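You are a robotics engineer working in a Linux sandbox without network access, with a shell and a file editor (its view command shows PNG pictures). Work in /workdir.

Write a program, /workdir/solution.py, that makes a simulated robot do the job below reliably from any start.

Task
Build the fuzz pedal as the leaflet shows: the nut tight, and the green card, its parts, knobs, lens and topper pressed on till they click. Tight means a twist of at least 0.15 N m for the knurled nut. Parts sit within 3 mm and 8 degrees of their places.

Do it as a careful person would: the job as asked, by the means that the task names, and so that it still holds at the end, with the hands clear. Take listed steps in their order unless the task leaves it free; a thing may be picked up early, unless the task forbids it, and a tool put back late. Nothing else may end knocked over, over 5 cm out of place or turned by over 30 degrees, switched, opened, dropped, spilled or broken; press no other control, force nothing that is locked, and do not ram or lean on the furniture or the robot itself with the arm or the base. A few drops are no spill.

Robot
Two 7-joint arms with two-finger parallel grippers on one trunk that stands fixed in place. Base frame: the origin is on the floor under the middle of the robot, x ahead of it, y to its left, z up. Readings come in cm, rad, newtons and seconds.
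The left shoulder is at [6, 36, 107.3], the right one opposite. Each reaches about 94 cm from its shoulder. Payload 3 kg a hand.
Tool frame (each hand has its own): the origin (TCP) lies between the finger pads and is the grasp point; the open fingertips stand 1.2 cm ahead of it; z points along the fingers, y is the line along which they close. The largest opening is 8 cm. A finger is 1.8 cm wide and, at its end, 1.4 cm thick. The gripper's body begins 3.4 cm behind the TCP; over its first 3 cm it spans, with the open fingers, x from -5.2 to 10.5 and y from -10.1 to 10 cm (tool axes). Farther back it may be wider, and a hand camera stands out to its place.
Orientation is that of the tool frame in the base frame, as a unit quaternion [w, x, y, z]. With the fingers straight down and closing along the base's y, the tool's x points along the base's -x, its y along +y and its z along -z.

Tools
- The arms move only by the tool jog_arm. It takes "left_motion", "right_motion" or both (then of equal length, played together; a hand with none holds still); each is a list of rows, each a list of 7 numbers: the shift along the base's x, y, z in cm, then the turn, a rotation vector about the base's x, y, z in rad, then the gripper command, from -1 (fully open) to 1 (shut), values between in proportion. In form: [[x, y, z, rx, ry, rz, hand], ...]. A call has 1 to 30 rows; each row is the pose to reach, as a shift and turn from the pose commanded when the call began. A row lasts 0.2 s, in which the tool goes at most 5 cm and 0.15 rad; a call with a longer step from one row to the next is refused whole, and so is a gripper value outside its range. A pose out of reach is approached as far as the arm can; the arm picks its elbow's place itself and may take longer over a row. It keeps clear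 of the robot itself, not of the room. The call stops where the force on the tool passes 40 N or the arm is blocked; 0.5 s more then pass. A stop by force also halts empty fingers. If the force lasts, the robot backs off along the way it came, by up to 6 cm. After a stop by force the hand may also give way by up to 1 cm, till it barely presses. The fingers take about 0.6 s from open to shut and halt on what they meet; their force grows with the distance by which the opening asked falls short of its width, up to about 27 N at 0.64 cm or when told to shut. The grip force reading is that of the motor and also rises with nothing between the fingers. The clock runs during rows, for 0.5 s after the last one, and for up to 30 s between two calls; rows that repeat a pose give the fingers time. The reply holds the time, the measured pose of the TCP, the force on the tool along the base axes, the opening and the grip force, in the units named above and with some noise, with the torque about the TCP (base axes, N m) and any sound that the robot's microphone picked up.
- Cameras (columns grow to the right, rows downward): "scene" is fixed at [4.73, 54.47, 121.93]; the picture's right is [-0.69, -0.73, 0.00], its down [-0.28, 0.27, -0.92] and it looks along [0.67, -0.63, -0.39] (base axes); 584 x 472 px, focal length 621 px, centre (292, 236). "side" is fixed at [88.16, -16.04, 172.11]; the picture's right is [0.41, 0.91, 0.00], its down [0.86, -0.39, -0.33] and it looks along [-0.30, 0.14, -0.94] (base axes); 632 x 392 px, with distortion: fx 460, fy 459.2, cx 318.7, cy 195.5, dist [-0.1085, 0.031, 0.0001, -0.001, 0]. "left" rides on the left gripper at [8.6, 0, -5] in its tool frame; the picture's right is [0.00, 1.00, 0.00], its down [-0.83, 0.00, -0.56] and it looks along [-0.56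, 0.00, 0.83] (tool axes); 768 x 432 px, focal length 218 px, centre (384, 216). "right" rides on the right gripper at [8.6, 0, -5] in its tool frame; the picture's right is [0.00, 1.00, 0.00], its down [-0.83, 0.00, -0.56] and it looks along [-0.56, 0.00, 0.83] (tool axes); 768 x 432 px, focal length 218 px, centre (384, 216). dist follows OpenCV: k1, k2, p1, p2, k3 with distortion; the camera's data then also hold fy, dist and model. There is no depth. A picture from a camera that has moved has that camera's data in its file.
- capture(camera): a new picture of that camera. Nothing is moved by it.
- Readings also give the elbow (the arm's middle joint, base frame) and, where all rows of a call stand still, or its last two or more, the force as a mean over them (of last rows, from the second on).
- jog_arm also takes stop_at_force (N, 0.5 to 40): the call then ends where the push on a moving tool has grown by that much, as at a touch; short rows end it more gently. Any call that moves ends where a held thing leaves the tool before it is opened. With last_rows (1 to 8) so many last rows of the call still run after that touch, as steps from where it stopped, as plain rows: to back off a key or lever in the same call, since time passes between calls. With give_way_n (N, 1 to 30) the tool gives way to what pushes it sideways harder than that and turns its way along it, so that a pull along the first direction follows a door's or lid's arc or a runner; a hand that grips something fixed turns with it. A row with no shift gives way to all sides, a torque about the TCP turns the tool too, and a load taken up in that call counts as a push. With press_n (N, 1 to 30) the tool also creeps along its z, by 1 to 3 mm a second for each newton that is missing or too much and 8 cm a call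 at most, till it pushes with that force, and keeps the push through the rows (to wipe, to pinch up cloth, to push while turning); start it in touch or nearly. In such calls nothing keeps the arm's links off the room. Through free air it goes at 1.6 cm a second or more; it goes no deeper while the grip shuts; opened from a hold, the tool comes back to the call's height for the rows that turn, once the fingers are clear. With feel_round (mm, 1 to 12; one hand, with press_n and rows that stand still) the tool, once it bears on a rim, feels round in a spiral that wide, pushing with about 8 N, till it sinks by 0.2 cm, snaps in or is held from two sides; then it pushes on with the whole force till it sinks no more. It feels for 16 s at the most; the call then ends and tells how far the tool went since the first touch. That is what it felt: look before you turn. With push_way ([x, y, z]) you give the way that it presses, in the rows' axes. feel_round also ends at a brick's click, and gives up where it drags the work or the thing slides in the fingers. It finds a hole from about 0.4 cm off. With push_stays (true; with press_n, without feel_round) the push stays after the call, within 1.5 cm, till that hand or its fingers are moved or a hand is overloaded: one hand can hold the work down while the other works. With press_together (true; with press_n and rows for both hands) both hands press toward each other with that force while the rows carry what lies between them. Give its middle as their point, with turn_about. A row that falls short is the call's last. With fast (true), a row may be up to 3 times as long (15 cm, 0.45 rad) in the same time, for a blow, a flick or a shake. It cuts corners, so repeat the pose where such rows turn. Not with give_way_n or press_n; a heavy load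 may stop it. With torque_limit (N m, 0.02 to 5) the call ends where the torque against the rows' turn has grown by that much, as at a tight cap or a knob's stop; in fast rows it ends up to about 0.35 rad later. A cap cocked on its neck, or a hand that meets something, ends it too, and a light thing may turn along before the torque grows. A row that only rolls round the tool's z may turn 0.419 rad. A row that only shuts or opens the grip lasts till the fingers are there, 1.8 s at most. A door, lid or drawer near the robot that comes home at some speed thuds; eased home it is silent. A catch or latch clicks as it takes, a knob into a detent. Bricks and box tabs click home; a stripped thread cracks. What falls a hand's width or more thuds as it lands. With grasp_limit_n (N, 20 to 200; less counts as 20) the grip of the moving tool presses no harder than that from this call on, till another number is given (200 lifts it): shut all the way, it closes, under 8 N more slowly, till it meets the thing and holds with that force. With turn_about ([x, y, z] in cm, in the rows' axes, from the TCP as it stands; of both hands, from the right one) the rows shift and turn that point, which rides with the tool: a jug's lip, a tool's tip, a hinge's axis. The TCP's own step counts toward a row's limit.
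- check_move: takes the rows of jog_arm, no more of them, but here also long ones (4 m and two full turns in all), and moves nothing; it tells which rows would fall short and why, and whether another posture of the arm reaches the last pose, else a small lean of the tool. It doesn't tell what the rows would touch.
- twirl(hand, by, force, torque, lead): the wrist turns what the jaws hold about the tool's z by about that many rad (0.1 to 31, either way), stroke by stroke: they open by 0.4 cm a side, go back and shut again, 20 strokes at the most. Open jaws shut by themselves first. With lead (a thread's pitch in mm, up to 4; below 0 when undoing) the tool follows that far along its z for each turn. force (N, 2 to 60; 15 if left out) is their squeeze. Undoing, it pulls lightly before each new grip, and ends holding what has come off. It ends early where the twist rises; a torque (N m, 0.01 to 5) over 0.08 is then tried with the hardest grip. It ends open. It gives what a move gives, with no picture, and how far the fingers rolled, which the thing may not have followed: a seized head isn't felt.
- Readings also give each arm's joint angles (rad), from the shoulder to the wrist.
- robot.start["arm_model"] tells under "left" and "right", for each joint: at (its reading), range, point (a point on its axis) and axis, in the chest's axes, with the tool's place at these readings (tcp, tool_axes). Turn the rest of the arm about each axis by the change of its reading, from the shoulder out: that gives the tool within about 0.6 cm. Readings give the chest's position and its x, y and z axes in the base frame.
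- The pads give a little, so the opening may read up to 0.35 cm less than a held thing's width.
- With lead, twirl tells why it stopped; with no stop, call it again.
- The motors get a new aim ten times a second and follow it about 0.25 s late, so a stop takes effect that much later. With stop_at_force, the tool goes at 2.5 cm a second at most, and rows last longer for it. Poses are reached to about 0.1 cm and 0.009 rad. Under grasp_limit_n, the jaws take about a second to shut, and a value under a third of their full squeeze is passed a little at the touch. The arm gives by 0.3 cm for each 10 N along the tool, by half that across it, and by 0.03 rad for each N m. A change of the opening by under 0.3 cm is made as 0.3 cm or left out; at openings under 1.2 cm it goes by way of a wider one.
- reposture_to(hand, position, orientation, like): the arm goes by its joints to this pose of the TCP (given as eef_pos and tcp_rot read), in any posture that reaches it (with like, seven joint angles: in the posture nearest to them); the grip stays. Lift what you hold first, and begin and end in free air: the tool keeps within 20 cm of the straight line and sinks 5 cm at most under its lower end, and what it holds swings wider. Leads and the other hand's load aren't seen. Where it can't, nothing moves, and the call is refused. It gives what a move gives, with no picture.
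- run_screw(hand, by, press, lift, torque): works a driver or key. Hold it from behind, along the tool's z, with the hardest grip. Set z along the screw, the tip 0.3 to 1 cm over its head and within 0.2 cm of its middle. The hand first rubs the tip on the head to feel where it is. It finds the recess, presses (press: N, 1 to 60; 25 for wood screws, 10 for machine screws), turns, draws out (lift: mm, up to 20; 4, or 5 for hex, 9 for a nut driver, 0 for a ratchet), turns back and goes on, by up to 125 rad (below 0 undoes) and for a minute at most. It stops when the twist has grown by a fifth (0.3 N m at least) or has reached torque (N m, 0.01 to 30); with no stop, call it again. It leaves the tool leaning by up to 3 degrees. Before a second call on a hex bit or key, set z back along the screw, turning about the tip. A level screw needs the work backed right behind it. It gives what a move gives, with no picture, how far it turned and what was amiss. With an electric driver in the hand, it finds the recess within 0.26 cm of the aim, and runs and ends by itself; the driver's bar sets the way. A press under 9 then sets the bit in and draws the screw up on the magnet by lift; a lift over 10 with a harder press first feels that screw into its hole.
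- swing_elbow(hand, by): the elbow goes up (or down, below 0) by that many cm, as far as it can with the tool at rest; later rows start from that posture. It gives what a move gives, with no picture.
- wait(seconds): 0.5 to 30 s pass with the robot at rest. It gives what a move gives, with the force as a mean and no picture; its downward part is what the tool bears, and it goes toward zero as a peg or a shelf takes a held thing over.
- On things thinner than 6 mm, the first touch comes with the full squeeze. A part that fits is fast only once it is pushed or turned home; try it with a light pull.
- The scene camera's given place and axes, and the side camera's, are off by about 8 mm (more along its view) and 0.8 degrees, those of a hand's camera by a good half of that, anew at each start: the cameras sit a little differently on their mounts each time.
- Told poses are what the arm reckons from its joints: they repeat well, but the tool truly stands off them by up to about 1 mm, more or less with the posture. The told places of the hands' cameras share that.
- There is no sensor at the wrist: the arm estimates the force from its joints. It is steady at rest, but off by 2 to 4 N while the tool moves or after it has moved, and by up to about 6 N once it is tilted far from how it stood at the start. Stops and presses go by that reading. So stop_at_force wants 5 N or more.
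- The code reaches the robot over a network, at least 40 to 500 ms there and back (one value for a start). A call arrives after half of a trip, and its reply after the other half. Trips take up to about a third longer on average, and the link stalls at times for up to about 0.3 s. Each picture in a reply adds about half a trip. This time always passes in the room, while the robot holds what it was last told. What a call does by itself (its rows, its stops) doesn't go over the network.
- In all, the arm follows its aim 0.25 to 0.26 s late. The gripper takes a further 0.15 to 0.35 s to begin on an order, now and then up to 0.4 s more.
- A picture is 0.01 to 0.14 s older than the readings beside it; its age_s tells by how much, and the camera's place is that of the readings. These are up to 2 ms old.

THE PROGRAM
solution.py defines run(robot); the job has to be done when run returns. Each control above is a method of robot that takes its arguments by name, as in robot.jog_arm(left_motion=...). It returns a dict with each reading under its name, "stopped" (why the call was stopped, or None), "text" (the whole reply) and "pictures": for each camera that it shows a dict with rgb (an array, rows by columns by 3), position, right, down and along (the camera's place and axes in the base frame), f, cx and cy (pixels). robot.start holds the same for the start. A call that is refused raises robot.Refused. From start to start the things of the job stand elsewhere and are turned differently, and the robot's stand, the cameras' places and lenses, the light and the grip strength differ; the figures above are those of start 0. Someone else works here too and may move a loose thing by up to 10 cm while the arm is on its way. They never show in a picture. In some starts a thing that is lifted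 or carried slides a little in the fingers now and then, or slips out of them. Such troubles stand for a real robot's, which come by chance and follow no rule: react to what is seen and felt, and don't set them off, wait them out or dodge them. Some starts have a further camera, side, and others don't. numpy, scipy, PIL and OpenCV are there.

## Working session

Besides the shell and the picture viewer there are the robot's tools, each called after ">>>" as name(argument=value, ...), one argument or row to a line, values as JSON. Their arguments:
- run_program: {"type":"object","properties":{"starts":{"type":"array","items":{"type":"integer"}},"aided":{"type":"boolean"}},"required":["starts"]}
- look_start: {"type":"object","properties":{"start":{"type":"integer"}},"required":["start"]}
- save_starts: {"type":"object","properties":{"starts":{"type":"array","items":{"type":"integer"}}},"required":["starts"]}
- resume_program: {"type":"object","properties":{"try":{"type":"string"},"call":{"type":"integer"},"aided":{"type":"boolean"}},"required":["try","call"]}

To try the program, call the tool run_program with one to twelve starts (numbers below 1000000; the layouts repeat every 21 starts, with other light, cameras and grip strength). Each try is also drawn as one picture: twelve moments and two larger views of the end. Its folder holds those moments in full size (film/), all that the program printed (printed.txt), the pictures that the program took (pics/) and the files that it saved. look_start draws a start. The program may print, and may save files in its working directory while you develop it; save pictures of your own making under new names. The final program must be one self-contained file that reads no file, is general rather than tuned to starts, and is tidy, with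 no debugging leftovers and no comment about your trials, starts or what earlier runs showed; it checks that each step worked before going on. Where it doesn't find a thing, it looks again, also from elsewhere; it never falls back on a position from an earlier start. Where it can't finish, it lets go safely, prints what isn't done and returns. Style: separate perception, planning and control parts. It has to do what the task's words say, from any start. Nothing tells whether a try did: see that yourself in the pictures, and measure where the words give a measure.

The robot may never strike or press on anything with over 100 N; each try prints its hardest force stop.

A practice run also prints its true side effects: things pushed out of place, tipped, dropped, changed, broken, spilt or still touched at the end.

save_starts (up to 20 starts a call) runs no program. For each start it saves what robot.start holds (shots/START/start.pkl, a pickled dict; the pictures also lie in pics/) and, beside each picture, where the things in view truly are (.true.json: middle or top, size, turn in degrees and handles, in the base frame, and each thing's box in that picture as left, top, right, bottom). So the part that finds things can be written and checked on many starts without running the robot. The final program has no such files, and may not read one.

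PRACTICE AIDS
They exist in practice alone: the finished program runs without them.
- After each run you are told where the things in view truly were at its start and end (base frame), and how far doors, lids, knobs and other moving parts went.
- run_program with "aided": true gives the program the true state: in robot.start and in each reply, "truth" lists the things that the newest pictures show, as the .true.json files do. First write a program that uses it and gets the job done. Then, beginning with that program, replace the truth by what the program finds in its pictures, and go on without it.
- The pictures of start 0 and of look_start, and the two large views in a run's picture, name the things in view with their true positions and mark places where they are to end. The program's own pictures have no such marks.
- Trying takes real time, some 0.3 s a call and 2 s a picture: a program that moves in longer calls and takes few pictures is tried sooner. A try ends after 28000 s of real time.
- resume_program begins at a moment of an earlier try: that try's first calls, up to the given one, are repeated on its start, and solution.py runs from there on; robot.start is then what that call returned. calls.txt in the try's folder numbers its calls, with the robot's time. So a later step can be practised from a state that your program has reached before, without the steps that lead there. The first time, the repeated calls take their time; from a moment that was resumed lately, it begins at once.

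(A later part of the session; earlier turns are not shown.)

View /workdir/tmp/a.png

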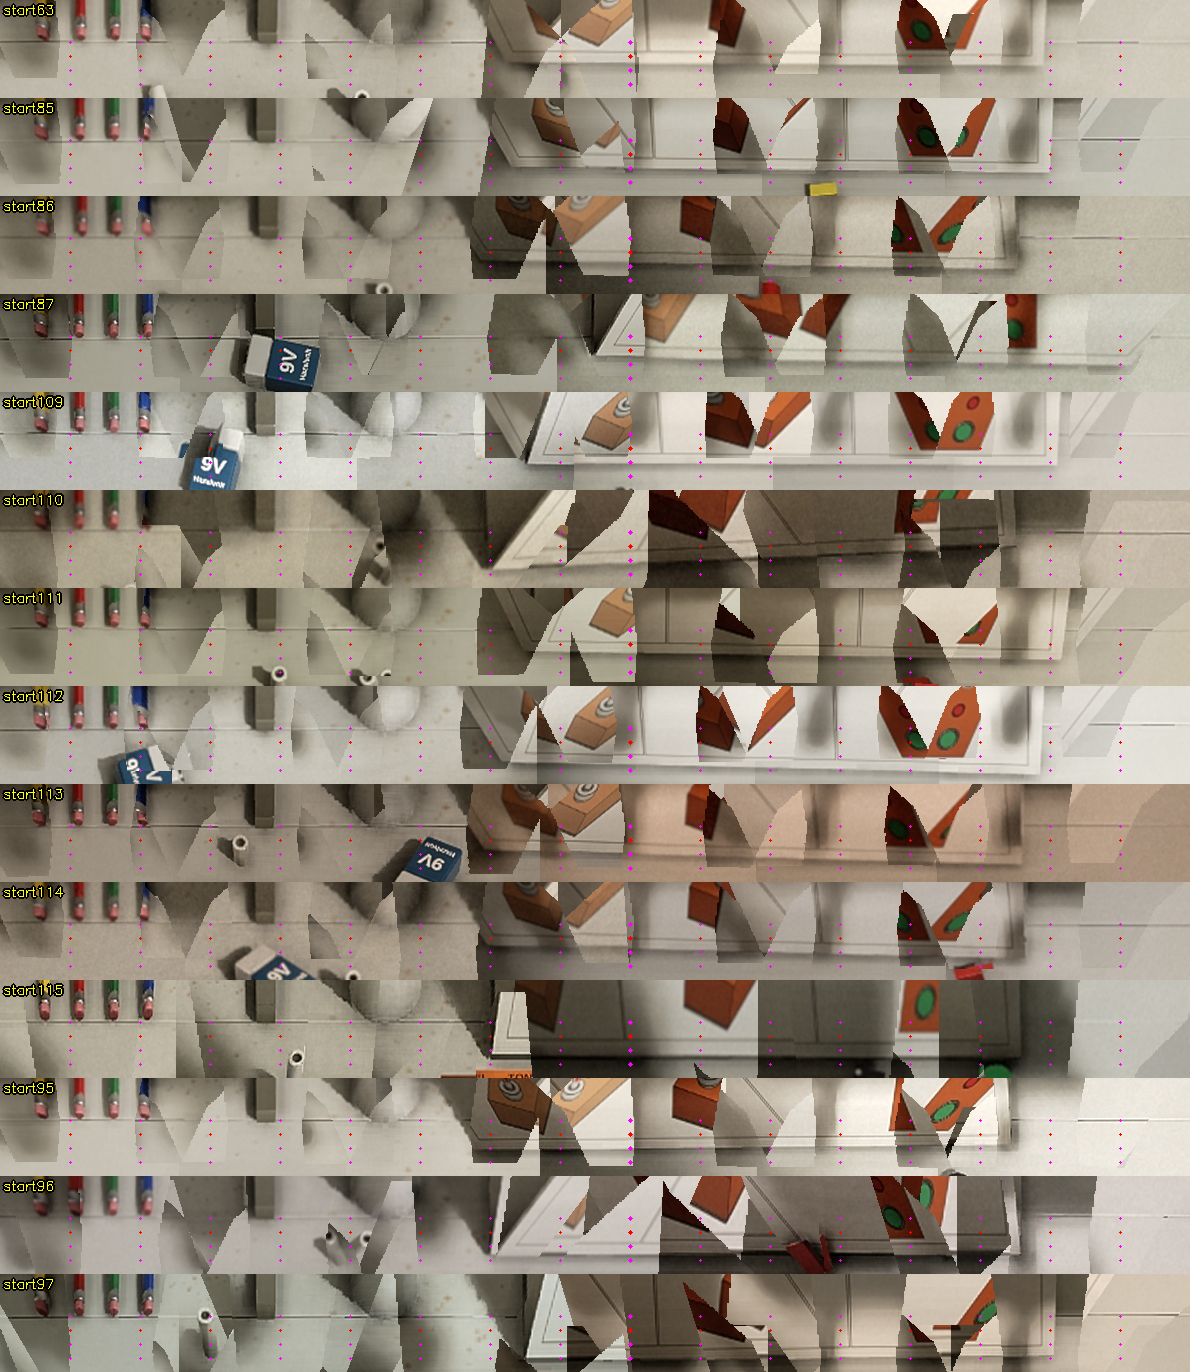

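```bash
cd /workdir && wc -l src/*.py && cat src/00_head.py src/10_geometry.py src/20_hand.py src/30_kit.py
```

```text
    14 src/00_head.py
   158 src/10_geometry.py
    62 src/20_hand.py
   236 src/30_kit.py
    37 src/35_relief.py
   256 src/40_view.py
   272 src/45_match.py
   215 src/50_bench.py
   130 src/60_room.py
   237 src/65_moves.py
   121 src/70_control.py
   358 src/80_job.py
  2096 total
"""Builds the fuzz pedal as its leaflet shows.

The file has five parts: geometry, the models of the hand and the kit, perception, planning and control.
The job itself, step by step, stands at the end.
"""
from contextlib import suppress
from functools import cached_property, lru_cache
from itertools import islice, product

import cv2
import numpy as np
from scipy.optimize import least_squares
from scipy.spatial.transform import Rotation

# ---------------------------------------------------------------------------
# Geometry (cm and radians; the hand's yaw and pitch are in degrees)
# ---------------------------------------------------------------------------

X, Y, Z = np.eye(3)


def turn(vector):
    return Rotation.from_rotvec(vector).as_matrix()


def spin(degrees, axis=Z):
    return turn(np.radians(degrees) * np.asarray(axis, float))


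def unit(v):
    return v / np.linalg.norm(v, axis=-1, keepdims=True)


def heading(v):
    return np.degrees(np.arctan2(v[1], v[0]))


def wrap(degrees, period=360):
    return (degrees + period / 2) % period - period / 2


def angle_between(a, b):
    return np.degrees(np.arccos(np.clip(np.dot(unit(a), unit(b)), -1, 1)))


def degrees_apart(first, second):
    return np.degrees(np.arccos(np.clip((np.trace(first @ second.T) - 1) / 2, -1, 1)))


@lru_cache(maxsize=4096)
def tool_axes(yaw, pitch=0.0):
    """Fingers down and closing level; a positive pitch raises the hand's camera."""
    return spin(yaw) @ spin(pitch, Y) @ np.diag([-1.0, 1.0, -1.0])


class Pose:
    """A rigid frame. Calling it takes points from that frame to the outer one."""

    def __init__(self, pos=(0, 0, 0), rot=np.eye(3)):
        self.pos, self.rot = np.array(pos, float), rot

    def __call__(self, points):
        return np.asarray(points, float) @ self.rot.T + self.pos

    def __matmul__(self, other):
        return Pose(self(other.pos), self.rot @ other.rot)

    def local(self, points):
        return (np.asarray(points, float) - self.pos) @ self.rot

    def inverse(self):
        return Pose(-self.pos @ self.rot, self.rot.T)

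    def shifted(self, by):
        return Pose(self.pos + by, self.rot)

    @property
    def yaw(self):
        return heading(self.rot[:, 0])

    @property
    def tilt(self):
        return angle_between(self.rot[:, 2], Z)


def rectangle(length, width, x=0.0, y=0.0):
    return np.array([[1, 1], [-1, 1], [-1, -1], [1, -1]]) * [length / 2, width / 2] + [x, y]


def circle(diameter, x=0.0, y=0.0, sides=20):
    a = np.arange(sides) * 2 * np.pi / sides
    return np.column_stack([np.cos(a), np.sin(a)]) * diameter / 2 + [x, y]


def lifted(outline, z):
    return np.column_stack([outline, np.full(len(outline), z)])


class Shape:
    """A thing's model: convex prisms, which block the view and the hand, and samples along its edges."""

    def __init__(self, spacing=0.25):
        self.spacing = spacing
        self.corners, self.planes = [], []
        self.samples = np.zeros((0, 13))  # point, tangent, both faces' normals, seen only as an outline

    def line(self, a, b, face=Z, other=None, smooth=False):
        a, b = np.array(a, float), np.array(b, float)
        n = max(1, int(round(np.linalg.norm(b - a) / self.spacing)))
        points = a + np.outer((np.arange(n) + 0.5) / n, b - a)
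        rest = np.concatenate([unit(b - a), face, face if other is None else other, [smooth]])
        self.samples = np.vstack([self.samples, np.column_stack([points, np.tile(rest, (n, 1))])])
        return self

    def mark(self, outline, z, face=Z):
        """A flat figure, such as a hole's rim or a printed patch."""
        points = lifted(outline, z)
        for a, b in zip(points, np.roll(points, -1, 0)):
            self.line(a, b, face)
        return self

    def prism(self, outline, z0, z1, edges="top sides foot"):
        low, high = lifted(outline, z0), lifted(outline, z1)
        walls = unit(np.cross(np.roll(low, -1, 0) - low, Z))
        normals = np.vstack([walls, Z, -Z])
        self.corners.append(np.vstack([low, high]))
        self.planes.append(np.column_stack([normals, np.append((walls * low).sum(1), [z1, -z0])]))
        for i in range(len(low)):
            j = (i + 1) % len(low)
            if "top" in edges:
                self.line(high[i], high[j], Z, walls[i])
            if "foot" in edges:
                self.line(low[i], low[j], -Z, walls[i])
            if "sides" in edges:
                self.line(low[i], high[i], walls[i - 1], walls[i], smooth=len(low) > 4)
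        return self

    def joined(self, other, pose, edges=True):
        """Takes in another shape, which stands at a pose in this one's frame."""
        for corners, planes in zip(other.corners, other.planes):
            normals = planes[:, :3] @ pose.rot.T
            self.corners.append(pose(corners))
            self.planes.append(np.column_stack([normals, planes[:, 3] + normals @ pose.pos]))
        if edges:
            s = other.samples
            turned = [s[:, i:i + 3] @ pose.rot.T for i in (3, 6, 9)]
            self.samples = np.vstack([self.samples, np.column_stack([pose(s[:, :3]), *turned, s[:, 12]])])
        return self

    def facing(self, eye):
        """The samples turned toward an eye."""
        s = self.samples
        toward = eye - s[:, :3]
        first, second = (s[:, 6:9] * toward).sum(1) > 0, (s[:, 9:12] * toward).sum(1) > 0
        return s[np.where(s[:, 12] > 0, first != second, first | second)]

    def hides(self, eye, points, margin=-0.02):
        """Which points lie behind one of the prisms, seen from an eye."""
        hidden = np.zeros(len(points), bool)
        if len(points) == 0:
            return hidden
        low, high = np.minimum(points.min(0), eye), np.maximum(points.max(0), eye)
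        for planes, corners in zip(self.planes, self.corners):
            if (corners.min(0) > high).any() or (corners.max(0) + margin < low).any():
                continue
            room = planes[:, 3] + margin - planes[:, :3] @ eye
            rate = (points - eye) @ planes[:, :3].T
            t = room / np.where(np.abs(rate) < 1e-9, 1e-9, rate)
            enter = np.where(rate < 0, t, 0).max(1)
            leave = np.where(rate >= 0, t, 0.995).min(1)
            hidden |= enter < np.minimum(leave, 0.995)
        return hidden
# ---------------------------------------------------------------------------
# Model of the hand (tool frame)
# ---------------------------------------------------------------------------

SHOULDERS = {"left": np.array([6.0, 36.0, 107.3]), "right": np.array([6.0, -36.0, 107.3])}
CAMERA_MOUNT = Pose([8.62, 0.0, -5.05], spin(-34.2, Y) @ spin(90))
FINGERTIP, WRIST = 1.22, -20.7

# Cuts through a finger and through the rest of the hand: z, x from and to, y from and to.
FINGER_CUTS = [(FINGERTIP, -0.88, 0.88, 0.0, 1.35), (-0.55, -0.9, 0.9, 0.0, 1.5),
               (-2.1, -1.03, 1.03, 0.0, 2.6), (-3.5, -1.05, 1.05, 0.0, 2.6)]
BODY_CUTS = [[(-3.45, -1.6, 1.6, -9.7, 9.7), (-3.9, -2.3, 2.3, -10.1, 10.1), (-10.0, -3.2, 3.2, -10.4, 10.4)],
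             [(-4.6, -5.3, 0.0, -1.8, 1.8), (-10.0, -5.3, 0.0, -1.8, 1.8)],
             [(-4.8, 7.0, 9.5, -1.4, 1.4), (-7.0, 4.0, 11.3, -1.4, 1.4), (-10.0, 2.0, 9.5, -1.4, 1.4)],
             [(-10.0, -5.5, 5.5, -5.5, 5.5), (-28.0, -6.5, 6.5, -6.5, 6.5)]]

# Straight edges of a shut finger, and of the gripper's body, that the hand's own camera sees.
FINGER_EDGES = np.array([[[0.687, -0.596, 1.077], [0.631, -0.147, 1.112]],
                         [[0.917, -1.415, 0.91], [0.932, -1.426, -0.301]],
                         [[0.902, -0.927, 0.802], [0.923, -0.928, -0.365]],
                         [[0.937, -1.573, -0.669], [1.029, -2.288, -1.882]],
                         [[1.061, -2.524, -2.219], [1.062, -2.53, -3.07]],
                         [[0.804, -0.789, -0.645], [-0.409, -0.79, -0.642]],
                         [[-0.879, -0.774, -0.596], [-0.904, -1.184, -1.36]]])
BODY_EDGE = np.array([[1.568, -6.0, -3.505], [1.568, 6.0, -3.505]])


def cut_corners(cut):
    z, x0, x1, y0, y1 = cut
    return np.array([[x0, y0, z], [x1, y0, z], [x1, y1, z], [x0, y1, z]])


def both_fingers(points, opening):
    moved = points + Y * opening / 2
    return moved, moved * [1, -1, 1]


def skin(cuts, spacing):
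    """Points spread over the sides and the tip of a body given by its cuts."""
    def spread(a, b):
        return np.linspace(a, b, 2 + int(np.abs(b - a).max() / spacing))

    rings = [cut_corners(c) for c in cuts]
    points = [spread(a, b) for a, b in zip(spread(rings[0][0], rings[0][1]), spread(rings[0][3], rings[0][2]))]
    for first, second in zip(rings, rings[1:]):
        for ring in np.linspace(first, second, 2 + int(abs(second[0, 2] - first[0, 2]) / (2 * spacing)))[1:]:
            points += [spread(ring[i - 1], ring[i])[1:] for i in range(4)]
    return np.vstack(points)


FINGER_SKIN = skin(FINGER_CUTS, 0.22)
BODY_SKIN = np.vstack([skin(cuts, 0.7 if cuts[0][0] > -10 else 2.0) for cuts in BODY_CUTS])


@lru_cache(maxsize=32)
def hand_edges(opening):
    shape = Shape(0.12)
    for edge in FINGER_EDGES * [1, -1, 1]:
        for a, b in both_fingers(edge, opening):
            shape.line(a, b, X)
    shape.spacing = 0.5
    return shape.line(*BODY_EDGE, X)
# ---------------------------------------------------------------------------
# Models of the kit. The pedal's x runs from the switch to the pots; its heights count from the mat.
# ---------------------------------------------------------------------------

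TABLE_Z, MAT_Z = 75.0, 76.0
MAT_SIZE, NEST_SIZE = np.array([21.0, 66.0]), np.array([14.7, 7.5])
LEAFLET_X, CLUTTER_X = 13.2, 15.2  # from the mat's middle to where the leaflet, and the things beside it, may begin
LEAFLET_Y, ROLL_Y = (-35.0, 11.0), (11.0, 22.0)
RAILS = np.array([0.0, 19.2, 0.9])  # where the card lies ready
POSTS = [(5.6, -2.0), (5.6, 2.0), (-5.6, -2.0), (-5.6, 2.0)]
POTS = [(4.6, -1.4), (4.6, 1.4), (2.0, 0.0)]
LAMP, SWITCH = (-1.0, 0.0), (-4.2, 0.0)
SOCKETS = {"red capacitor": (0.32, -1.73), "yellow capacitor": (-2.09, -1.73), "chip": (-1.0, 1.54)}
PLATE_Z, CARD_Z, COVER_Z = 0.3, 2.2, 4.0


def rim_points(outline, spacing):
    """Points along an outline, and the outward normal at each."""
    points, normals = [], []
    for a, b in zip(outline, np.roll(outline, -1, 0)):
        row = np.linspace(a, b, 2 + int(np.linalg.norm(b - a) / spacing))[:-1]
        points.append(row)
        normals.append(np.tile(unit((b - a)[::-1] * [1, -1]), (len(row), 1)))
    return np.vstack(points), np.vstack(normals)


class Kind:
    """A sort of part. Its frame lies in its middle; x is its length or pointer, z is up once it is fitted.

    A keyed part has a front; a blank one has a top that its form does not show.
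    """

    def __init__(self, name, size, tint, count=1, round_=False, keyed=False, either_way_up=False, blank=False):
        self.name, self.size, self.tint, self.count = name, np.array(size, float), tint, count
        self.round, self.keyed, self.either_way_up, self.blank = round_, keyed, either_way_up, blank
        self.half = self.size[2] / 2
        self.radius = np.linalg.norm(self.size[1:] if round_ else self.size) / 2
        self.large = self.radius > 5
        self.outline = circle(size[0], sides=16) if round_ else rectangle(*size[:2])
        self.press = (self.half * Z, 0.0)  # where fingertips push it home, and how far apart they are
        self.handle, self.probes = None, {}  # the handle is a piece to take it by, and that piece's pose
        spacing = 0.15 * max(self.size) ** 0.5
        self.shape = Shape(spacing)
        rim = rim_points(self.outline, spacing)[0]
        self.skin = np.vstack([lifted(rim, z) for z in np.linspace(-self.half, self.half, 2 + int(size[2] / spacing))]
                              + [lifted(rim[::2] * share, z) for share in (0.25, 0.5, 0.75) for z in (-self.half, self.half)])

    @property
    def plain(self):
        """Whether it is one body with nothing standing on it."""
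        return len(self.shape.planes) == 1

    def uprightness(self, rot):
        return abs(rot[2, 2]) if self.either_way_up else rot[2, 2]

    def twin(self, rot, like):
        """Of the turns in which the part looks as it does in this one, the one nearest to another."""
        rolled = self.round and abs(rot[2, 2]) < 0.3
        flips = [np.eye(3)] + [spin(180, X)] * int(self.blank or self.either_way_up or rolled)
        spins = [0] if self.keyed and not rolled else range(0, 360, 5 if self.round else 180)
        return max((rot @ flip @ spin(angle) for flip in flips for angle in spins), key=lambda r: np.sum(r * like))

    def solid(self, edges="top sides foot"):
        self.shape.prism(self.outline, -self.half, self.half, edges)
        return self

    def bored(self, diameter, ends=(-1, 1)):
        for end in ends:
            self.shape.mark(circle(diameter, sides=12), end * self.half, end * Z)
        return self

    def paint(self, tint, points, normals):
        """Spots whose colour is known."""
        rows = np.column_stack([points, np.broadcast_to(normals, np.shape(points))])
        self.probes[tint] = np.vstack([self.probes.get(tint, rows[:0]), rows])
        return self

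    def paint_ends(self, outline, tint=None):
        for end in (-1, 1):
            self.paint(tint or self.tint, lifted(outline, end * self.half), end * Z)
        return self

    def painted(self, share=0.5):
        """Gives the part its colour all round: on the walls, and on a ring on each end."""
        following = np.roll(self.outline, -1, 0)
        for a, b in list(zip(self.outline, following))[::2 if self.round else 1]:
            spots = np.linspace(a, b, 3 if self.round else 4)[1:-1]
            self.paint(self.tint, np.vstack([lifted(spots, z * self.half) for z in (-0.4, 0.4)]),
                       unit(np.append((b - a)[::-1] * [1, -1], 0)))
        return self.paint_ends(share * (self.outline[1::2] if self.round else rim_points(self.outline, self.size[1])[0]))


POINTER_Z = 0.82


def make_knob():
    kind = Kind("knob", (1.86, 1.86, 1.47), "black", 3, round_=True, keyed=True).solid().bored(0.62, [-1]).painted(0.72)
    kind.shape.mark(rectangle(0.7, 0.2, 0.5), POINTER_Z)
    return kind.paint("light", [[x, 0, POINTER_Z] for x in (0.35, 0.5, 0.65)], Z)


def make_washer(name, diameter, bore, height):
    kind = Kind(name, (diameter, diameter, height), "light", round_=True, either_way_up=True).solid().bored(bore)
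    kind.press = (kind.half * Z, 1.7)
    return kind.paint_ends(circle(1.9, sides=8))


def make_chip():
    kind = Kind("chip", (1.98, 0.8, 0.82), "black", keyed=True).solid(edges="")
    body = Shape(0.15).prism(rectangle(1.97, 0.65), 0.0, 0.4, "top sides").mark(circle(0.37, 0.73, sides=8), 0.43)
    for side in (-1, 1):
        body.line([0.985 * side, -0.3, 0], [0.985 * side, 0.3, 0], side * X, -Z)
        for x in np.linspace(-0.95, 0.95, 16):  # the edges of the pins
            body.line([x, 0.39 * side, -0.2], [x, 0.39 * side, 0.0], side * Y)
        kind.paint("black", [[x, 0.33 * side, 0.31] for x in (-0.6, 0, 0.6)], side * Y)
        kind.paint("black", [[0.98 * side, y, 0.2] for y in (-0.12, 0.12)], side * X)
    kind.shape.samples = body.samples
    kind.paint("black", [[x, y, 0.4] for x in (-0.75, -0.25, 0.25) for y in (-0.13, 0.13)], Z)
    kind.paint("black", [[x, 0, 0.0] for x in (-0.6, 0, 0.6)], -Z)
    return kind.paint("light", [[0.73, 0, 0.43]], Z)


def make_battery():
    kind = Kind("battery", (4.62, 2.58, 1.7), "blue", keyed=True, blank=True).solid()
    seam = Shape(0.3).prism(rectangle(2, 2.58, 0.08), -kind.half, kind.half).samples
    kind.shape.samples = np.vstack([kind.shape.samples, seam[seam[:, 0] > 1.07]])
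    kind.paint_ends(rectangle(1.6, 1.9, -0.2)).paint_ends(rectangle(0.4, 1.6, 1.7), "light")
    kind.paint_ends(rectangle(1.6, 1.9, -0.2), "navy")
    for side in (-1, 1):
        kind.paint("blue", [[x, 1.29 * side, 0] for x in (-1.6, -0.6, 0.4)], side * Y)
        kind.paint("light", [[1.7, 1.29 * side, 0]], side * Y)
    return kind


def make_card():
    kind = Kind("card", (12.2, 5.0, 0.16), "green", keyed=True).solid("top")
    kind.shape.mark(kind.outline, -kind.half, -Z)
    shape, face = kind.shape, kind.half
    shape.spacing = 0.2
    for post in POSTS:
        shape.mark(circle(0.59, *post, 10), face).mark(circle(0.59, *post, 10), -face, -Z)
    for pot in POTS:
        shape.prism(circle(1.63, *pot), face, 1.52, "top").prism(circle(0.59, *pot, 12), 1.52, 2.82, "sides")
    for name, socket in SOCKETS.items():
        shape.prism(rectangle(2.3 if name == "chip" else 2.05, 1.09, *socket), face, 0.42, "top")
    shape.prism(circle(0.51, *LAMP, 12), face, 2.62, "sides").prism(rectangle(1.78, 1.78, *SWITCH), face, 1.51, "top")
    shape.prism(circle(1.21, *SWITCH), 1.51, 2.92, "sides").prism(circle(0.87, *SWITCH), 2.92, 3.7, "top")
    kind.press = (np.array([*LAMP, 0.42]), 2.0)
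    kind.handle = Kind("switch", (1.21, 1.21, 1.0), "light", round_=True), Pose([*SWITCH, 2.45])
    kind.paint("green", lifted([(x, 2.2) for x in (-4, -2.8, 1, 2.5)] + [(0.3, -0.5), (-2.3, 0), (3.2, -2.2)], face), Z)
    kind.paint("green", lifted([*POTS, SWITCH, *SOCKETS.values()], -face), -Z)
    return kind.paint("light", lifted(np.array(POTS) + [0, 0.55], 1.52), Z)


def make_cover():
    kind = Kind("cover", (13.0, 5.8, 3.7), "orange", keyed=True).solid().painted(0.85)
    kind.shape.spacing = 0.2
    holes = [(pot, 0.78) for pot in POTS] + [(LAMP, 0.66), (SWITCH, 1.35)]
    for place, diameter in holes:
        kind.shape.mark(circle(diameter, *place, 12), kind.half)
    spots = [place for place, _ in holes]
    return kind.paint("black", lifted(spots, kind.half), Z).paint("black", lifted(spots, kind.half - 0.1), -Z)


KINDS = {kind.name: kind for kind in [
    Kind("spacer", (1.0, 1.0, 1.9), "light", 4, round_=True, either_way_up=True).solid().bored(0.56).painted(0.78),
    make_battery(),
    make_card(),
    Kind("yellow capacitor", (1.78, 0.78, 1.19), "yellow", blank=True).solid().painted(),
    Kind("red capacitor", (1.78, 0.78, 1.19), "red", blank=True).solid().painted(),
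    make_chip(),
    make_cover(),
    make_washer("washer", 2.44, 1.3, 0.29),
    make_washer("nut", 2.6, 1.25, 0.78),
    make_knob(),
    Kind("topper", (2.22, 2.22, 1.02), "green", round_=True).solid().bored(0.95, [-1]).painted(0.7),
    Kind("lens", (1.3, 1.3, 1.04), "red", round_=True).solid().bored(0.55, [-1]).painted(0.7)]}


def make_mat():
    """The mat with the rests that are fixed on it."""
    shape = Shape(1.0).prism(rectangle(*MAT_SIZE), TABLE_Z - MAT_Z, 0, "top")
    shape.prism(rectangle(3.0, 1.8, 6.2, -8.5), 0, 0.6, "").prism(circle(1.8, 5.8, -21.5), 0, 0.9, "")
    for x in (-3.0, 3.0):
        shape.prism(rectangle(0.8, 3.2, x, RAILS[1]), 0, RAILS[2], "")
    for x, y in product((-1.8, -6.6), (25.5, 30.1)):
        shape.prism(circle(0.4, x, y, 8), 0, 0.75, "")
    return shape


def make_nest():
    """The wooden frame with the pedal's base in it."""
    shape = Shape().prism(rectangle(*NEST_SIZE), 0, PLATE_Z, "top").mark(rectangle(13.06, 5.86), PLATE_Z)
    for post in POSTS:
        shape.prism(circle(0.47, *post, 12), PLATE_Z, 2.7, "sides")
    for end, side in product((-1, 1), repeat=2):
        shape.prism(rectangle(1.55, 0.2, 2.0 * end, 1.5 * side), PLATE_Z, 0.9, "")
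        shape.prism(rectangle(1.8, 0.2, 3.7 * end, 2.6 * side), PLATE_Z, 0.75, "")
        shape.prism(rectangle(0.2, 1.6, 2.68 * end, 0.8 * side), PLATE_Z, 0.9, "")
    return shape


MAT, NEST = make_mat(), make_nest()


class Seat:
    """A place in the pedal. Its heights are those of the part's underside.

    The part meets the pedal at entry, sinks to rest by itself, and, if it has to be made fast, goes on to home.
    Within slack above rest, it has found the way in; feel is how widely (mm) the hand may have to feel for that.
    A part too thin for the fingers to follow it all the way is let go at release.
    """

    def __init__(self, name, place, entry, rest, home=None, slack=None, feel=3, release=None):
        self.kind, self.place, self.feel = KINDS[name], place, feel
        self.entry, self.rest, self.home, self.slack = entry, rest, home, slack or (entry - rest) / 2
        self.release = release or rest

    def pose(self, height):
        return Pose([*self.place, height + self.kind.half])

    def holds(self, pose):
        """Whether a part at this pose, in the pedal's frame, sits here the right way round."""
        kind, off = self.kind, pose.pos - self.pose(self.rest).pos
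        askew = abs(wrap(pose.yaw, 360 if kind.keyed else 180)) * (kind.keyed or not kind.round)
        return (np.linalg.norm(off[:2]) < 0.25 and off[2] < max(0.25, self.slack)
                and kind.uprightness(pose.rot) > 0.99 and askew < 5)


SEATS = ([Seat("spacer", post, 2.75, PLATE_Z, feel=4) for post in POSTS]
         + [Seat("battery", (-0.1, 0), 0.95, PLATE_Z), Seat("card", (0, 0), 2.75, 2.3, CARD_Z)]
         + [Seat(name, socket, 2.7, 2.5, 2.36, feel=2) for name, socket in SOCKETS.items()]
         + [Seat("cover", (0, 0), 2.7, PLATE_Z, slack=0.2), Seat("washer", SWITCH, 6.0, COVER_Z, slack=0.6, release=4.3),
            Seat("nut", SWITCH, 6.0, 4.9, 4.3, slack=0.15)]
         + [Seat("knob", pot, 5.1, 4.3, 4.1) for pot in POTS]
         + [Seat("topper", SWITCH, 6.0, 5.5, 5.3), Seat("lens", LAMP, 4.9, 4.1, COVER_Z)])
```

```bash
cd /workdir && cat src/60_room.py src/65_moves.py
```

```text
# ---------------------------------------------------------------------------
# Planning. An aim is a pose of the hand: x, y, z, yaw and pitch.
# ---------------------------------------------------------------------------

def tool_pose(aim):
    return Pose(aim[:3], tool_axes(*aim[3:]))


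def raised(aim, by):
    return aim + [0, 0, by, 0, 0]


def forward_lean(aim):
    return max(tool_axes(*aim[3:])[0, 2], 0)


def upright(aim):
    """The aim with the hand level; if it leaned forward, it is drawn back under the wrist."""
    return aim * [1, 1, 1, 1, 0] + [WRIST * forward_lean(aim), 0, 0, 0, 0]


def steps_along(way, shift, degrees):
    """Aims along a way, its first one left out, that lie no more than a shift and a turn apart."""
    aims = []
    for a, b in zip(way, way[1:]):
        count = np.ceil(max(np.linalg.norm(b[:3] - a[:3]) / shift, np.linalg.norm(b[3:] - a[3:]) / degrees, 1))
        aims += list(np.linspace(a, b, int(count) + 1)[1:])
    return aims


def strain(side, aim):
    """How hard an aim is on an arm: nought in the middle of its range, infinite beyond its ends."""
    axis = tool_axes(*aim[3:])[:, 2]
    wrist = aim[:3] + WRIST * axis - SHOULDERS[side]
    along = wrist @ axis
    stretch = np.hypot(np.linalg.norm(wrist - along * axis) - 8.8, along)
    twist = abs(aim[3] - heading(aim[:3] - SHOULDERS[side]) - (18 if side == "right" else -18)) / 148
    if stretch > 70.5 or twist > 1:
        return np.inf
    wrist -= 8.8 * unit(wrist - along * axis)
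    out = np.linalg.norm(wrist[:2])
    forearm = np.arctan2(-wrist[2], out) + np.arccos((stretch ** 2 + 478) / (78.6 * stretch)) + 0.21
    bent_back = np.degrees(forearm - np.arctan2(-axis[2], axis[:2] @ wrist[:2] / out))
    return np.inf if bent_back > 26 else max(0.0, stretch - 66) / 5 + twist ** 4 + max(0.0, bent_back - 5) / 25


def windings(side, aim):
    """The aim with each yaw, a full turn apart, at which the arm reaches it; and the strain."""
    aims = [np.array([*aim[:3], wrap(aim[3]) + more, aim[4]]) for more in (-360, 0, 360) if abs(wrap(aim[3]) + more) < 230]
    return [(aim, cost) for aim in aims if (cost := strain(side, aim)) < np.inf]


@lru_cache(maxsize=64)
def finger_sweep(*openings):
    return np.vstack([points for opening in openings for points in both_fingers(FINGER_SKIN, opening)])


class Room:
    """The space that is free for the hand. The fingers may reach into the one part that is being handled."""

    FINGER_MARGINS, BODY_MARGINS, PRICES = (0.28, 0.16, 0.04), (0.8, 0.4, 0.2), (0.0, 0.4, 1.2)
    GAP = 0.1

    def __init__(self, bench, thing=None):
        self.mat, self.known = bench.mat, {}
        reach = np.array([19, 52])
        self.fine = bench.relief(bench.solids(but=thing), self.mat.pos, reach, 0.04)
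        self.others = bench.relief(bench.solids(but=thing), self.mat.pos, reach, 0.2)
        self.coarse = bench.relief(bench.solids(), self.mat.pos, reach, 0.2)
        self.for_fingers = [self.fine.widened(margin) for margin in self.FINGER_MARGINS]
        self.for_body = [self.coarse.widened(margin) for margin in self.BODY_MARGINS]
        self.safe = MAT_Z + (6.5 if any(bench.missing(kind) for kind in KINDS.values() if kind.large) else 2.8)
        self.leaflet, self.clutter = LEAFLET_X, CLUTTER_X
        if thing:  # nothing else stands where the part lies
            x, y, _ = self.mat.local(thing.pose(thing.kind.skin)).T
            self.leaflet = np.clip(x.max() + 0.2, LEAFLET_X, CLUTTER_X + 0.2) if y.mean() < LEAFLET_Y[1] else LEAFLET_X
            self.clutter = max(x.max() + 0.2, CLUTTER_X)

    def backdrop(self, points):
        """A bound on the height of what stands behind the mat: the leaflet, a roll of paper, and low things beside them."""
        x, y, _ = self.mat.local(points).T
        leaflet = 2.75 * (x - self.leaflet) * (y > LEAFLET_Y[0]) * (y < LEAFLET_Y[1])
        roll = 8.0 * (x > CLUTTER_X) * (y >= ROLL_Y[0]) * (y < ROLL_Y[1])
        others = np.maximum(1.2 * (x > self.clutter), 2.75 * (x - self.clutter - 4))
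        return TABLE_Z + np.minimum(np.maximum.reduce([leaflet, roll, others]), 30)

    def floors(self, aim, *openings):
        """For each width of margin, the lowest height of the aim at which the hand is clear at these openings."""
        key = (*np.round(aim[:2], 2), round(wrap(aim[3]), 1), round(aim[4], 1), *np.round(openings, 2))
            tool = Pose([*aim[:2], 0], tool_axes(*aim[3:]))
            fingers, body = tool(finger_sweep(*key[4:])), tool(BODY_SKIN)
            floors = np.maximum(self.fine.lifts(fingers, self.for_fingers), self.coarse.lifts(body, self.for_body))
            both = np.vstack([fingers[::2], body])
            if self.mat.local(both)[:, 0].max() > LEAFLET_X - 0.5:
                floors = np.maximum(floors, [(self.backdrop(both + margin * self.mat.rot[:, 0]) - both[:, 2]).max()
                                             for margin in self.FINGER_MARGINS])
            self.known[key] = floors + self.GAP

    def price(self, aim, *openings):
        """What the tightness of an aim costs; infinite if the hand has no room."""
        return next((price for price, floor in zip(self.PRICES, self.floors(aim, *openings)) if floor < aim[2] + 1e-3), np.inf)

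    def route(self, start, end, opening, load=()):
        """A way between two aims that leads over everything, with a load given as points in the tool's frame.

        A hand that leans forward is levelled for a long way, on which its wrist could flip over.
        """
        points = np.vstack([finger_sweep(round(opening, 1))[::3], BODY_SKIN, np.reshape(load, (-1, 3))])
        heights, ways = np.maximum(self.others.widened(1.0), MAT_Z + 1.2 if len(load) else self.safe + 1.0), []
        direct = [start] + steps_along([start, end], 5.0, 20.0)
        levelling = len(direct) > 2 and max(map(forward_lean, direct)) > 0.2
        for limit in (np.inf, 2.0, -5.0):  # drawing back first lets the hand turn away from the leaflet
            drawn = [aim - np.append(self.mat.rot[:, 0], [0, 0]) * max(self.mat.local(aim[:3])[0] - limit, 0) for aim in (start, end)]
            way, cruise = [start, drawn[0], *(map(upright, drawn) if levelling else ()), drawn[1], end], 0.0
            for aim in [start] + steps_along(way, 1.2, 5.0):
                swept = Pose([*aim[:2], 0], tool_axes(*aim[3:]))(points)
                under = np.maximum(self.others.at(swept, heights), self.backdrop(swept + 0.3 * self.mat.rot[:, 0]))
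                cruise = max(cruise, (under - swept[:, 2]).max() + 1.0)
            way = [start] + [raised(aim, max(0, cruise - aim[2])) for aim in way] + [end]
            length = np.linalg.norm(np.diff(np.array(way)[:, :3], axis=0), axis=1).sum()
            ways.append((length + 2 * cruise, [b for a, b in zip(way, way[1:]) if np.abs(b - a).max() > 1e-6] or [end]))
        return min(ways, key=lambda way: way[0])[1]

    @cached_property
    def elbow_room(self):
        """For each cell, how far it lies from anything that is not bare mat."""
        bare = np.abs(self.others.heights - MAT_Z) < 0.05
        return cv2.distanceTransform(bare.astype(np.uint8), cv2.DIST_L2, 5) * self.others.cell
PAD_HALF, PAD_FROM, PAD_TO, PAD_AIM = 0.87, -0.55, 1.15, 0.45
LEVEL_PITCHES = (0, -10, 10, -20, 20, -27, -32)
OFFSETS = (0, -0.1, 0.1, -0.2, 0.2, -0.35, 0.35, -0.5, 0.5, -0.75, 0.75)
STEEP_PITCHES = (-32, -25, -15, 35, 45, 51)


def closing_yaws(thing, square):
    """Yaws at which the hand may close on a part, each with the angle by which the pads miss its faces."""
    kind, rot = thing.kind, thing.pose.rot
    if kind.round and abs(rot[2, 2]) > 0.99:
        return [(wrap(kind.keyed * thing.pose.yaw + yaw), 0.0) for yaw in range(0, 360, 15)]
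    normals = [rot[:, 2], unit(np.cross(rot[:, 2], Z))] if kind.round else list(rot.T)
    normals = [normal for normal in normals if abs(normal[2]) < 0.6]
    yaws = [heading(normal) + side for normal in normals for side in (-90, 90)]
    yaws += [] if square else [thing.pose.yaw + yaw for yaw in range(-180, 180, 15)]
    return [(wrap(yaw), min(90 - abs(angle_between(tool_axes(yaw)[:, 1], normal) - 90) for normal in normals)) for yaw in yaws]


class Grip:
    """A way to take a part; contacts holds, for each pad, the points of the part that it may meet."""

    def __init__(self, thing, aim, width, opening, contacts, price):
        self.thing, self.aim, self.width, self.opening, self.contacts, self.price = thing, aim, width, opening, contacts, price
        self.release = max(width + 0.45, 1.3)
        tool = tool_pose(aim)
        self.held = tool.inverse() @ thing.pose
        self.depth = min(np.min([PAD_HALF - np.abs(x), PAD_TO - z, z - PAD_FROM], axis=0).max()
                         for x, _, z in (tool.local(points).T for points in contacts))
        off_middle = np.linalg.norm(self.held.pos - PAD_AIM * Z)
        self.cost = price + 4 * max(0, 0.6 - self.depth) + 0.6 * off_middle if self.depth > 0.12 else np.inf

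    def higher(self, by):
        return Grip(self.thing, raised(self.aim, by), self.width, self.opening, self.contacts, self.price) if by > 0 else self

    def putting(self, middle, yaw, pitch):
        """The aim that brings the part's middle to a point."""
        return np.array([*(middle - tool_axes(yaw, pitch) @ self.held.pos), yaw, pitch])


class Move:
    """Taking a part and putting it on a seat, or else on the mat; outcome is where it should then be."""

    def __init__(self, cost, side, grip, pick, put, outcome, seat=None):
        self.cost, self.side, self.grip, self.pick, self.put = cost, side, grip, pick, put
        self.outcome, self.seat = outcome, seat

    def resembles(self, other):
        return self.side == other.side and np.all(np.abs(self.pick - other.pick) < [0.6, 0.6, 0.25, 10, 6])


class Planner:
    """Finds the moves that bring a loose part on toward its seat."""

    EASY = 3.0

    def __init__(self, bench, thing, seat, side):
        self.room, self.pedal, self.thing, self.seat = Room(bench, thing), bench.pedal, thing, seat
        self.changes = {other: 0.0 if other == side else 0.4 for other in SHOULDERS}

    def moves(self):
        """The best first: on to the seat or a step toward upright, unless shifting the part first does better."""
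        direct = self.onward(self.thing)[:20]
        best = direct[0].cost if direct else np.inf
        yield from (move for move in direct if move.cost < self.EASY)
        later = [(move.cost, move) for move in direct if move.cost >= self.EASY]
        for move in self.shifts():
            after = min((step.cost for step in self.onward(Thing(self.thing.kind, move.outcome))), default=np.inf)
            if after < min(best - 1, self.EASY):
                yield move
            else:
                later.append((after + 1, move))
        yield from (move for _, move in sorted(later, key=lambda pair: pair[0]))

    def onward(self, thing):
        kind, rot = thing.kind, thing.pose.rot
        if degrees_apart(rot, levelled(kind, rot)) > (4 if kind.large else 7):
            return []
        return self.fits(thing) if kind.uprightness(rot) > 0.9 else self.quarter_turns(thing)

    def grips(self, thing, pitches, offsets, square=True):
        """The grips for which there is room, with the pads shifted along the hand's heading by each of the offsets."""
        skin = thing.pose(thing.kind.skin)
        for yaw, missed in closing_yaws(thing, square):
            across, ahead = skin @ tool_axes(yaw)[:, 1], -tool_axes(yaw)[:, 0]
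            width, give = np.ptp(across), 0.3 if thing.kind.name == "cover" else 0.06
            contacts = skin[across > across.max() - give], skin[across < across.min() + give]
            for pitch, offset in product(pitches, offsets) if width < 7 else ():
                aim = np.array([*(thing.pose.pos + offset * ahead - PAD_AIM * tool_axes(yaw, pitch)[:, 2]), yaw, pitch])
                options, lowest = [], thing.kind.radius + 1.0
                for opening, narrow in ((min(width + 1.1, 8), 0), (max(width + 0.6, 1.3), 0.4)):
                    for floor, price in zip(self.room.floors(aim, width, opening), Room.PRICES):
                        if (lift := max(0, floor - aim[2])) < lowest - 0.04:
                            options.append(Grip(thing, raised(aim, lift), width, opening, contacts, price + narrow + missed / 20))
                            lowest = lift
                    if lowest == 0 or options and options[0].cost < 0.8:
                        break
                if options and (grip := min(options, key=lambda grip: grip.cost)).cost < np.inf:
                    yield grip

    def handle_grips(self, thing):
        """The grips on a part's handle that keep the hand off the rest of the part."""
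        kind, place = thing.kind.handle
        for grip in self.grips(Thing(kind, thing.pose @ place), LEVEL_PITCHES + STEEP_PITCHES[3:], OFFSETS):
            hand = tool_pose(grip.aim)(np.vstack([finger_sweep(grip.width + 0.3, grip.opening), BODY_SKIN]))
            above = thing.pose.local(grip.aim[:3] + 40 * Z)
            if not thing.kind.shape.hides(above, thing.pose.local(hand - 0.2 * Z), 0.1).any():
                yield Grip(thing, grip.aim, grip.width, grip.opening, grip.contacts, grip.price)

    def arms(self, aim):
        return [(side, wound, cost + change) for side, change in self.changes.items() for wound, cost in windings(side, aim)]

    def fits(self, thing):
        """Moves that put an upright part on its seat. The hand leans only where that pays."""
        offsets, moves = (0, -0.3, 0.3) if thing.kind.round else OFFSETS, []
        for pitch in LEVEL_PITCHES:
            lean, best = 0.06 * abs(pitch), min((move.cost for move in moves), default=np.inf)
            for grip in self.grips(thing, [pitch], offsets) if lean < best + 0.5 else ():
                if grip.cost + lean < best + 0.5 and self.arms(grip.aim):
                    moves += self.seatings(grip, lean)
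                    best = min((move.cost for move in moves), default=np.inf)
        return sorted(moves, key=lambda move: move.cost)

    def seatings(self, grip, cost):
        thing, (yaw, pitch) = grip.thing, grip.aim[3:]
        target = self.pedal @ self.seat.pose(self.seat.release)
        if thing.kind.round and not thing.kind.keyed:
            yaws = target.yaw + np.arange(0, 360, 15)
        else:
            yaws = yaw - thing.pose.yaw + target.yaw + np.array([0] if thing.kind.keyed else [0, 180])
        for put_yaw in yaws:
            put = grip.putting(target.pos, put_yaw, pitch)
            lifts = np.maximum(self.room.floors(put, grip.width, grip.release) - put[2], 0)
            price, lift = min((grip.higher(lift).cost + price, lift) for lift, price in zip(lifts, Room.PRICES))
            final, outcome = grip.higher(lift), Pose(target.pos, spin(put_yaw - yaw) @ thing.pose.rot)
            for side, pick, effort in self.arms(final.aim) if price < np.inf else ():
                for end, more in windings(side, raised(put, lift)):
                    yield Move(cost + price + effort + more + 0.002 * abs(end[3] - pick[3]), side, final, pick, end, outcome, self.seat)

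    def quarter_turns(self, thing):
        """Moves that tip a part by a quarter turn toward upright and leave it on the mat."""
        kind, rot, options = thing.kind, levelled(thing.kind, thing.pose.rot), []
        for grip in self.grips(thing, STEEP_PITCHES, np.arange(-10, 11) * 0.1):
            yaw, pitch = grip.aim[3:]
            after = spin(90 if pitch < 0 else -90, tool_axes(yaw)[:, 1]) @ rot
            if kind.uprightness(after) > kind.uprightness(rot) + 0.5:
                options += [(grip, other, after) for other in STEEP_PITCHES if other * pitch < 0]
        return sorted(self.set_downs(thing, options, 3), key=lambda move: move.cost)

    def shifts(self):
        """Moves that leave the part level on a free piece of the mat."""
        thing, options = self.thing, []
        after = levelled(thing.kind, thing.pose.rot)
        lean = Rotation.from_matrix(after @ thing.pose.rot.T).as_rotvec(degrees=True)
        for grip in self.handle_grips(thing) if thing.kind.handle else self.grips(thing, LEVEL_PITCHES, OFFSETS, square=False):
            grip.cost += 0.02 * abs(grip.aim[4])
            options.append((grip, float(np.clip(round(grip.aim[4] + lean @ tool_axes(grip.aim[3])[:, 1]), -32, 51)), after))
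        return self.set_downs(thing, options, 10)

    def set_downs(self, thing, options, choices):
        """Moves on to the mat, from options that each hold a grip, the pitch at the release and the part's turn after it."""
        kind, ranked, tried = thing.kind, [], set()
        for grip, pitch, after in options:
            tool = tool_axes(grip.aim[3], pitch)
            rot = tool @ grip.held.rot
            height, resting = (-(kind.skin @ r[2]).min() for r in (rot, after))
            hand_low = -(np.vstack([FINGER_SKIN, BODY_SKIN]) @ tool[2]).min()
            drop = max(0, hand_low + Room.GAP - height + (tool @ grip.held.pos)[2])
            tipping = np.degrees(np.arctan2(np.ptp(kind.skin @ after.T @ spin(grip.aim[3])[:, 0]) / 2, resting))
            unsteady = degrees_apart(rot, after) / tipping
            if drop < 0.3 and unsteady < (0.9 if kind.large else 0.6):
                ranked += [(grip.cost + 3 * drop + 2 * unsteady + effort, side, pick, grip, pitch, after, height + drop, resting)
                           for side, pick, effort in self.arms(grip.aim)]
        for cost, side, pick, grip, pitch, after, height, resting in sorted(ranked, key=lambda option: option[0]):
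            if (key := (side, round(pick[3]), pick[4] < 0)) in tried or len(tried) > 5:
                continue
            tried.add(key)
            for more, spot, put in islice(self.spots(side, grip, pick[3], pitch, height, after), max(2, choices // len(tried))):
                yield Move(cost + more, side, grip, pick, put, Pose(spot + resting * Z, spin(put[3] - pick[3]) @ after))

    def clearings(self, kind, after):
        """Spots where a part may be laid, the room to spare round each, and the turns that the part may be given."""
        room = self.room
        spots = room.mat([(x, y, 0) for x in np.arange(-7.5, 7, 1.5) for y in np.arange(-30, 31, 1.5)])
        if not kind.large:
            return spots, room.others.at(spots, room.elbow_room) - kind.radius, range(-180, 181, 30)
        turns = wrap(room.mat.yaw - heading(after[:, 0]), 180) + np.array([-180, 0, 180])
        if kind.name == "card":
            return room.mat([RAILS]), np.array([3.2]), turns
        return spots, room.others.at(spots[:, None] + kind.skin @ room.mat.rot.T, room.elbow_room).min(1), turns

    def spots(self, side, grip, yaw, pitch, height, after):
        """Spots where the hand can let go of a part, the roomiest and nearest first."""
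        room, thing = self.room, grip.thing
        spots, spare, turns = self.clearings(thing.kind, after)
        costs = (0.3 * np.maximum(3.2 - spare, 0) + 0.01 * np.linalg.norm(spots - thing.pose.pos, axis=1)
                 + 0.01 * np.linalg.norm(spots - self.pedal([-6, 0, 0]), axis=1))
        options = [(cost + 0.002 * abs(by), spot, by) for cost, spot in zip(costs[spare > 0.3], spots[spare > 0.3]) for by in turns]
        offered = [(thing.pose.pos, 0)] if pitch == grip.aim[4] == 0 else []
        for cost, spot, by in sorted(options, key=lambda option: option[0]):
            put = grip.putting(spot + (height + 0.01) * Z, yaw + by, pitch)
            if any(by == other and np.linalg.norm(spot - place) < 5 for place, other in offered):
                continue
            if (effort := strain(side, put)) < 0.8 and room.price(put, grip.width, min(grip.release + 0.4, 8)) == 0:
                offered.append((spot, by))
                yield cost + effort, spot, put


def plan_looks(bench, thing, earlier, hand, height):
    """Arms and aims from which a hand camera sees a part well, and from a new side; the best first."""
    room, target, kind, options = Room(bench), thing.pose.pos, thing.kind, []
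    telling = thing.pose.rot[:, 2] if kind.name in READERS and abs(thing.pose.tilt - 90) < 20 else Z
    for yaw, pitch, back in product(range(-180, 180, 30), (25, 5, -15), (2.0, 5.0, 8.0)):
        rot = tool_axes(yaw, pitch)
        aim = np.array([*(target + back * tool_axes(yaw)[:, 0] + height * Z - rot @ CAMERA_MOUNT.pos), yaw, pitch])
        aim[2] = max(aim[2], room.floors(aim, 8)[0] + 1.0, room.safe + FINGERTIP)
        eye = tool_pose(aim)(CAMERA_MOUNT.pos)
        ray = target - eye
        if 5 < angle_between(ray, rot[:, 2]) < 46 and ray @ rot[:, 0] < 0:
            hidden = any(shape.hides(pose.local(eye), pose.local([target + 0.5 * Z]))[0] for shape, pose in bench.large_solids(kind))
            cost = 0.2 * np.linalg.norm(ray) + 2.5 * (1 - abs(unit(ray) @ telling)) + 2 * hidden
            cost += sum(2.5 * np.exp(-(angle_between(ray, target - view.eye.pos) / 35) ** 2) for view in earlier)
            options += [(cost + effort + (0.002 * abs(wound[3] - hand.aim[3]) if side == hand.side else 0.7), side, wound)
                        for side in SHOULDERS for wound, effort in windings(side, aim)]
    return room, [option[1:] for option in sorted(options, key=lambda option: option[0])]


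def plan_presses(bench, thing, seat, hand):
    """Arms and aims at which the fingertips bear on a seated part, once it is home, and on nothing else."""
    room, options = Room(bench, thing), []
    spot, opening = thing.kind.press
    top = (bench.pedal @ seat.pose(seat.home))(spot)
    for yaw, shift in product(range(0, 360, 180 if opening else 30), grid(0 if opening else 0.6, 0.15)):
        aim = np.array([*(top + bench.pedal.rot @ shift + FINGERTIP * Z), bench.pedal.yaw + yaw, 0])
        cost = room.price(aim, opening) + 1.5 * np.linalg.norm(shift)
        options += [(cost + effort + (0.002 * abs(wound[3] - hand.aim[3]) if side == hand.side else 0.5), side, wound)
                    for side in SHOULDERS for wound, effort in windings(side, aim) if cost < np.inf]
    return [option[1:] for option in sorted(options, key=lambda option: option[0])]
```

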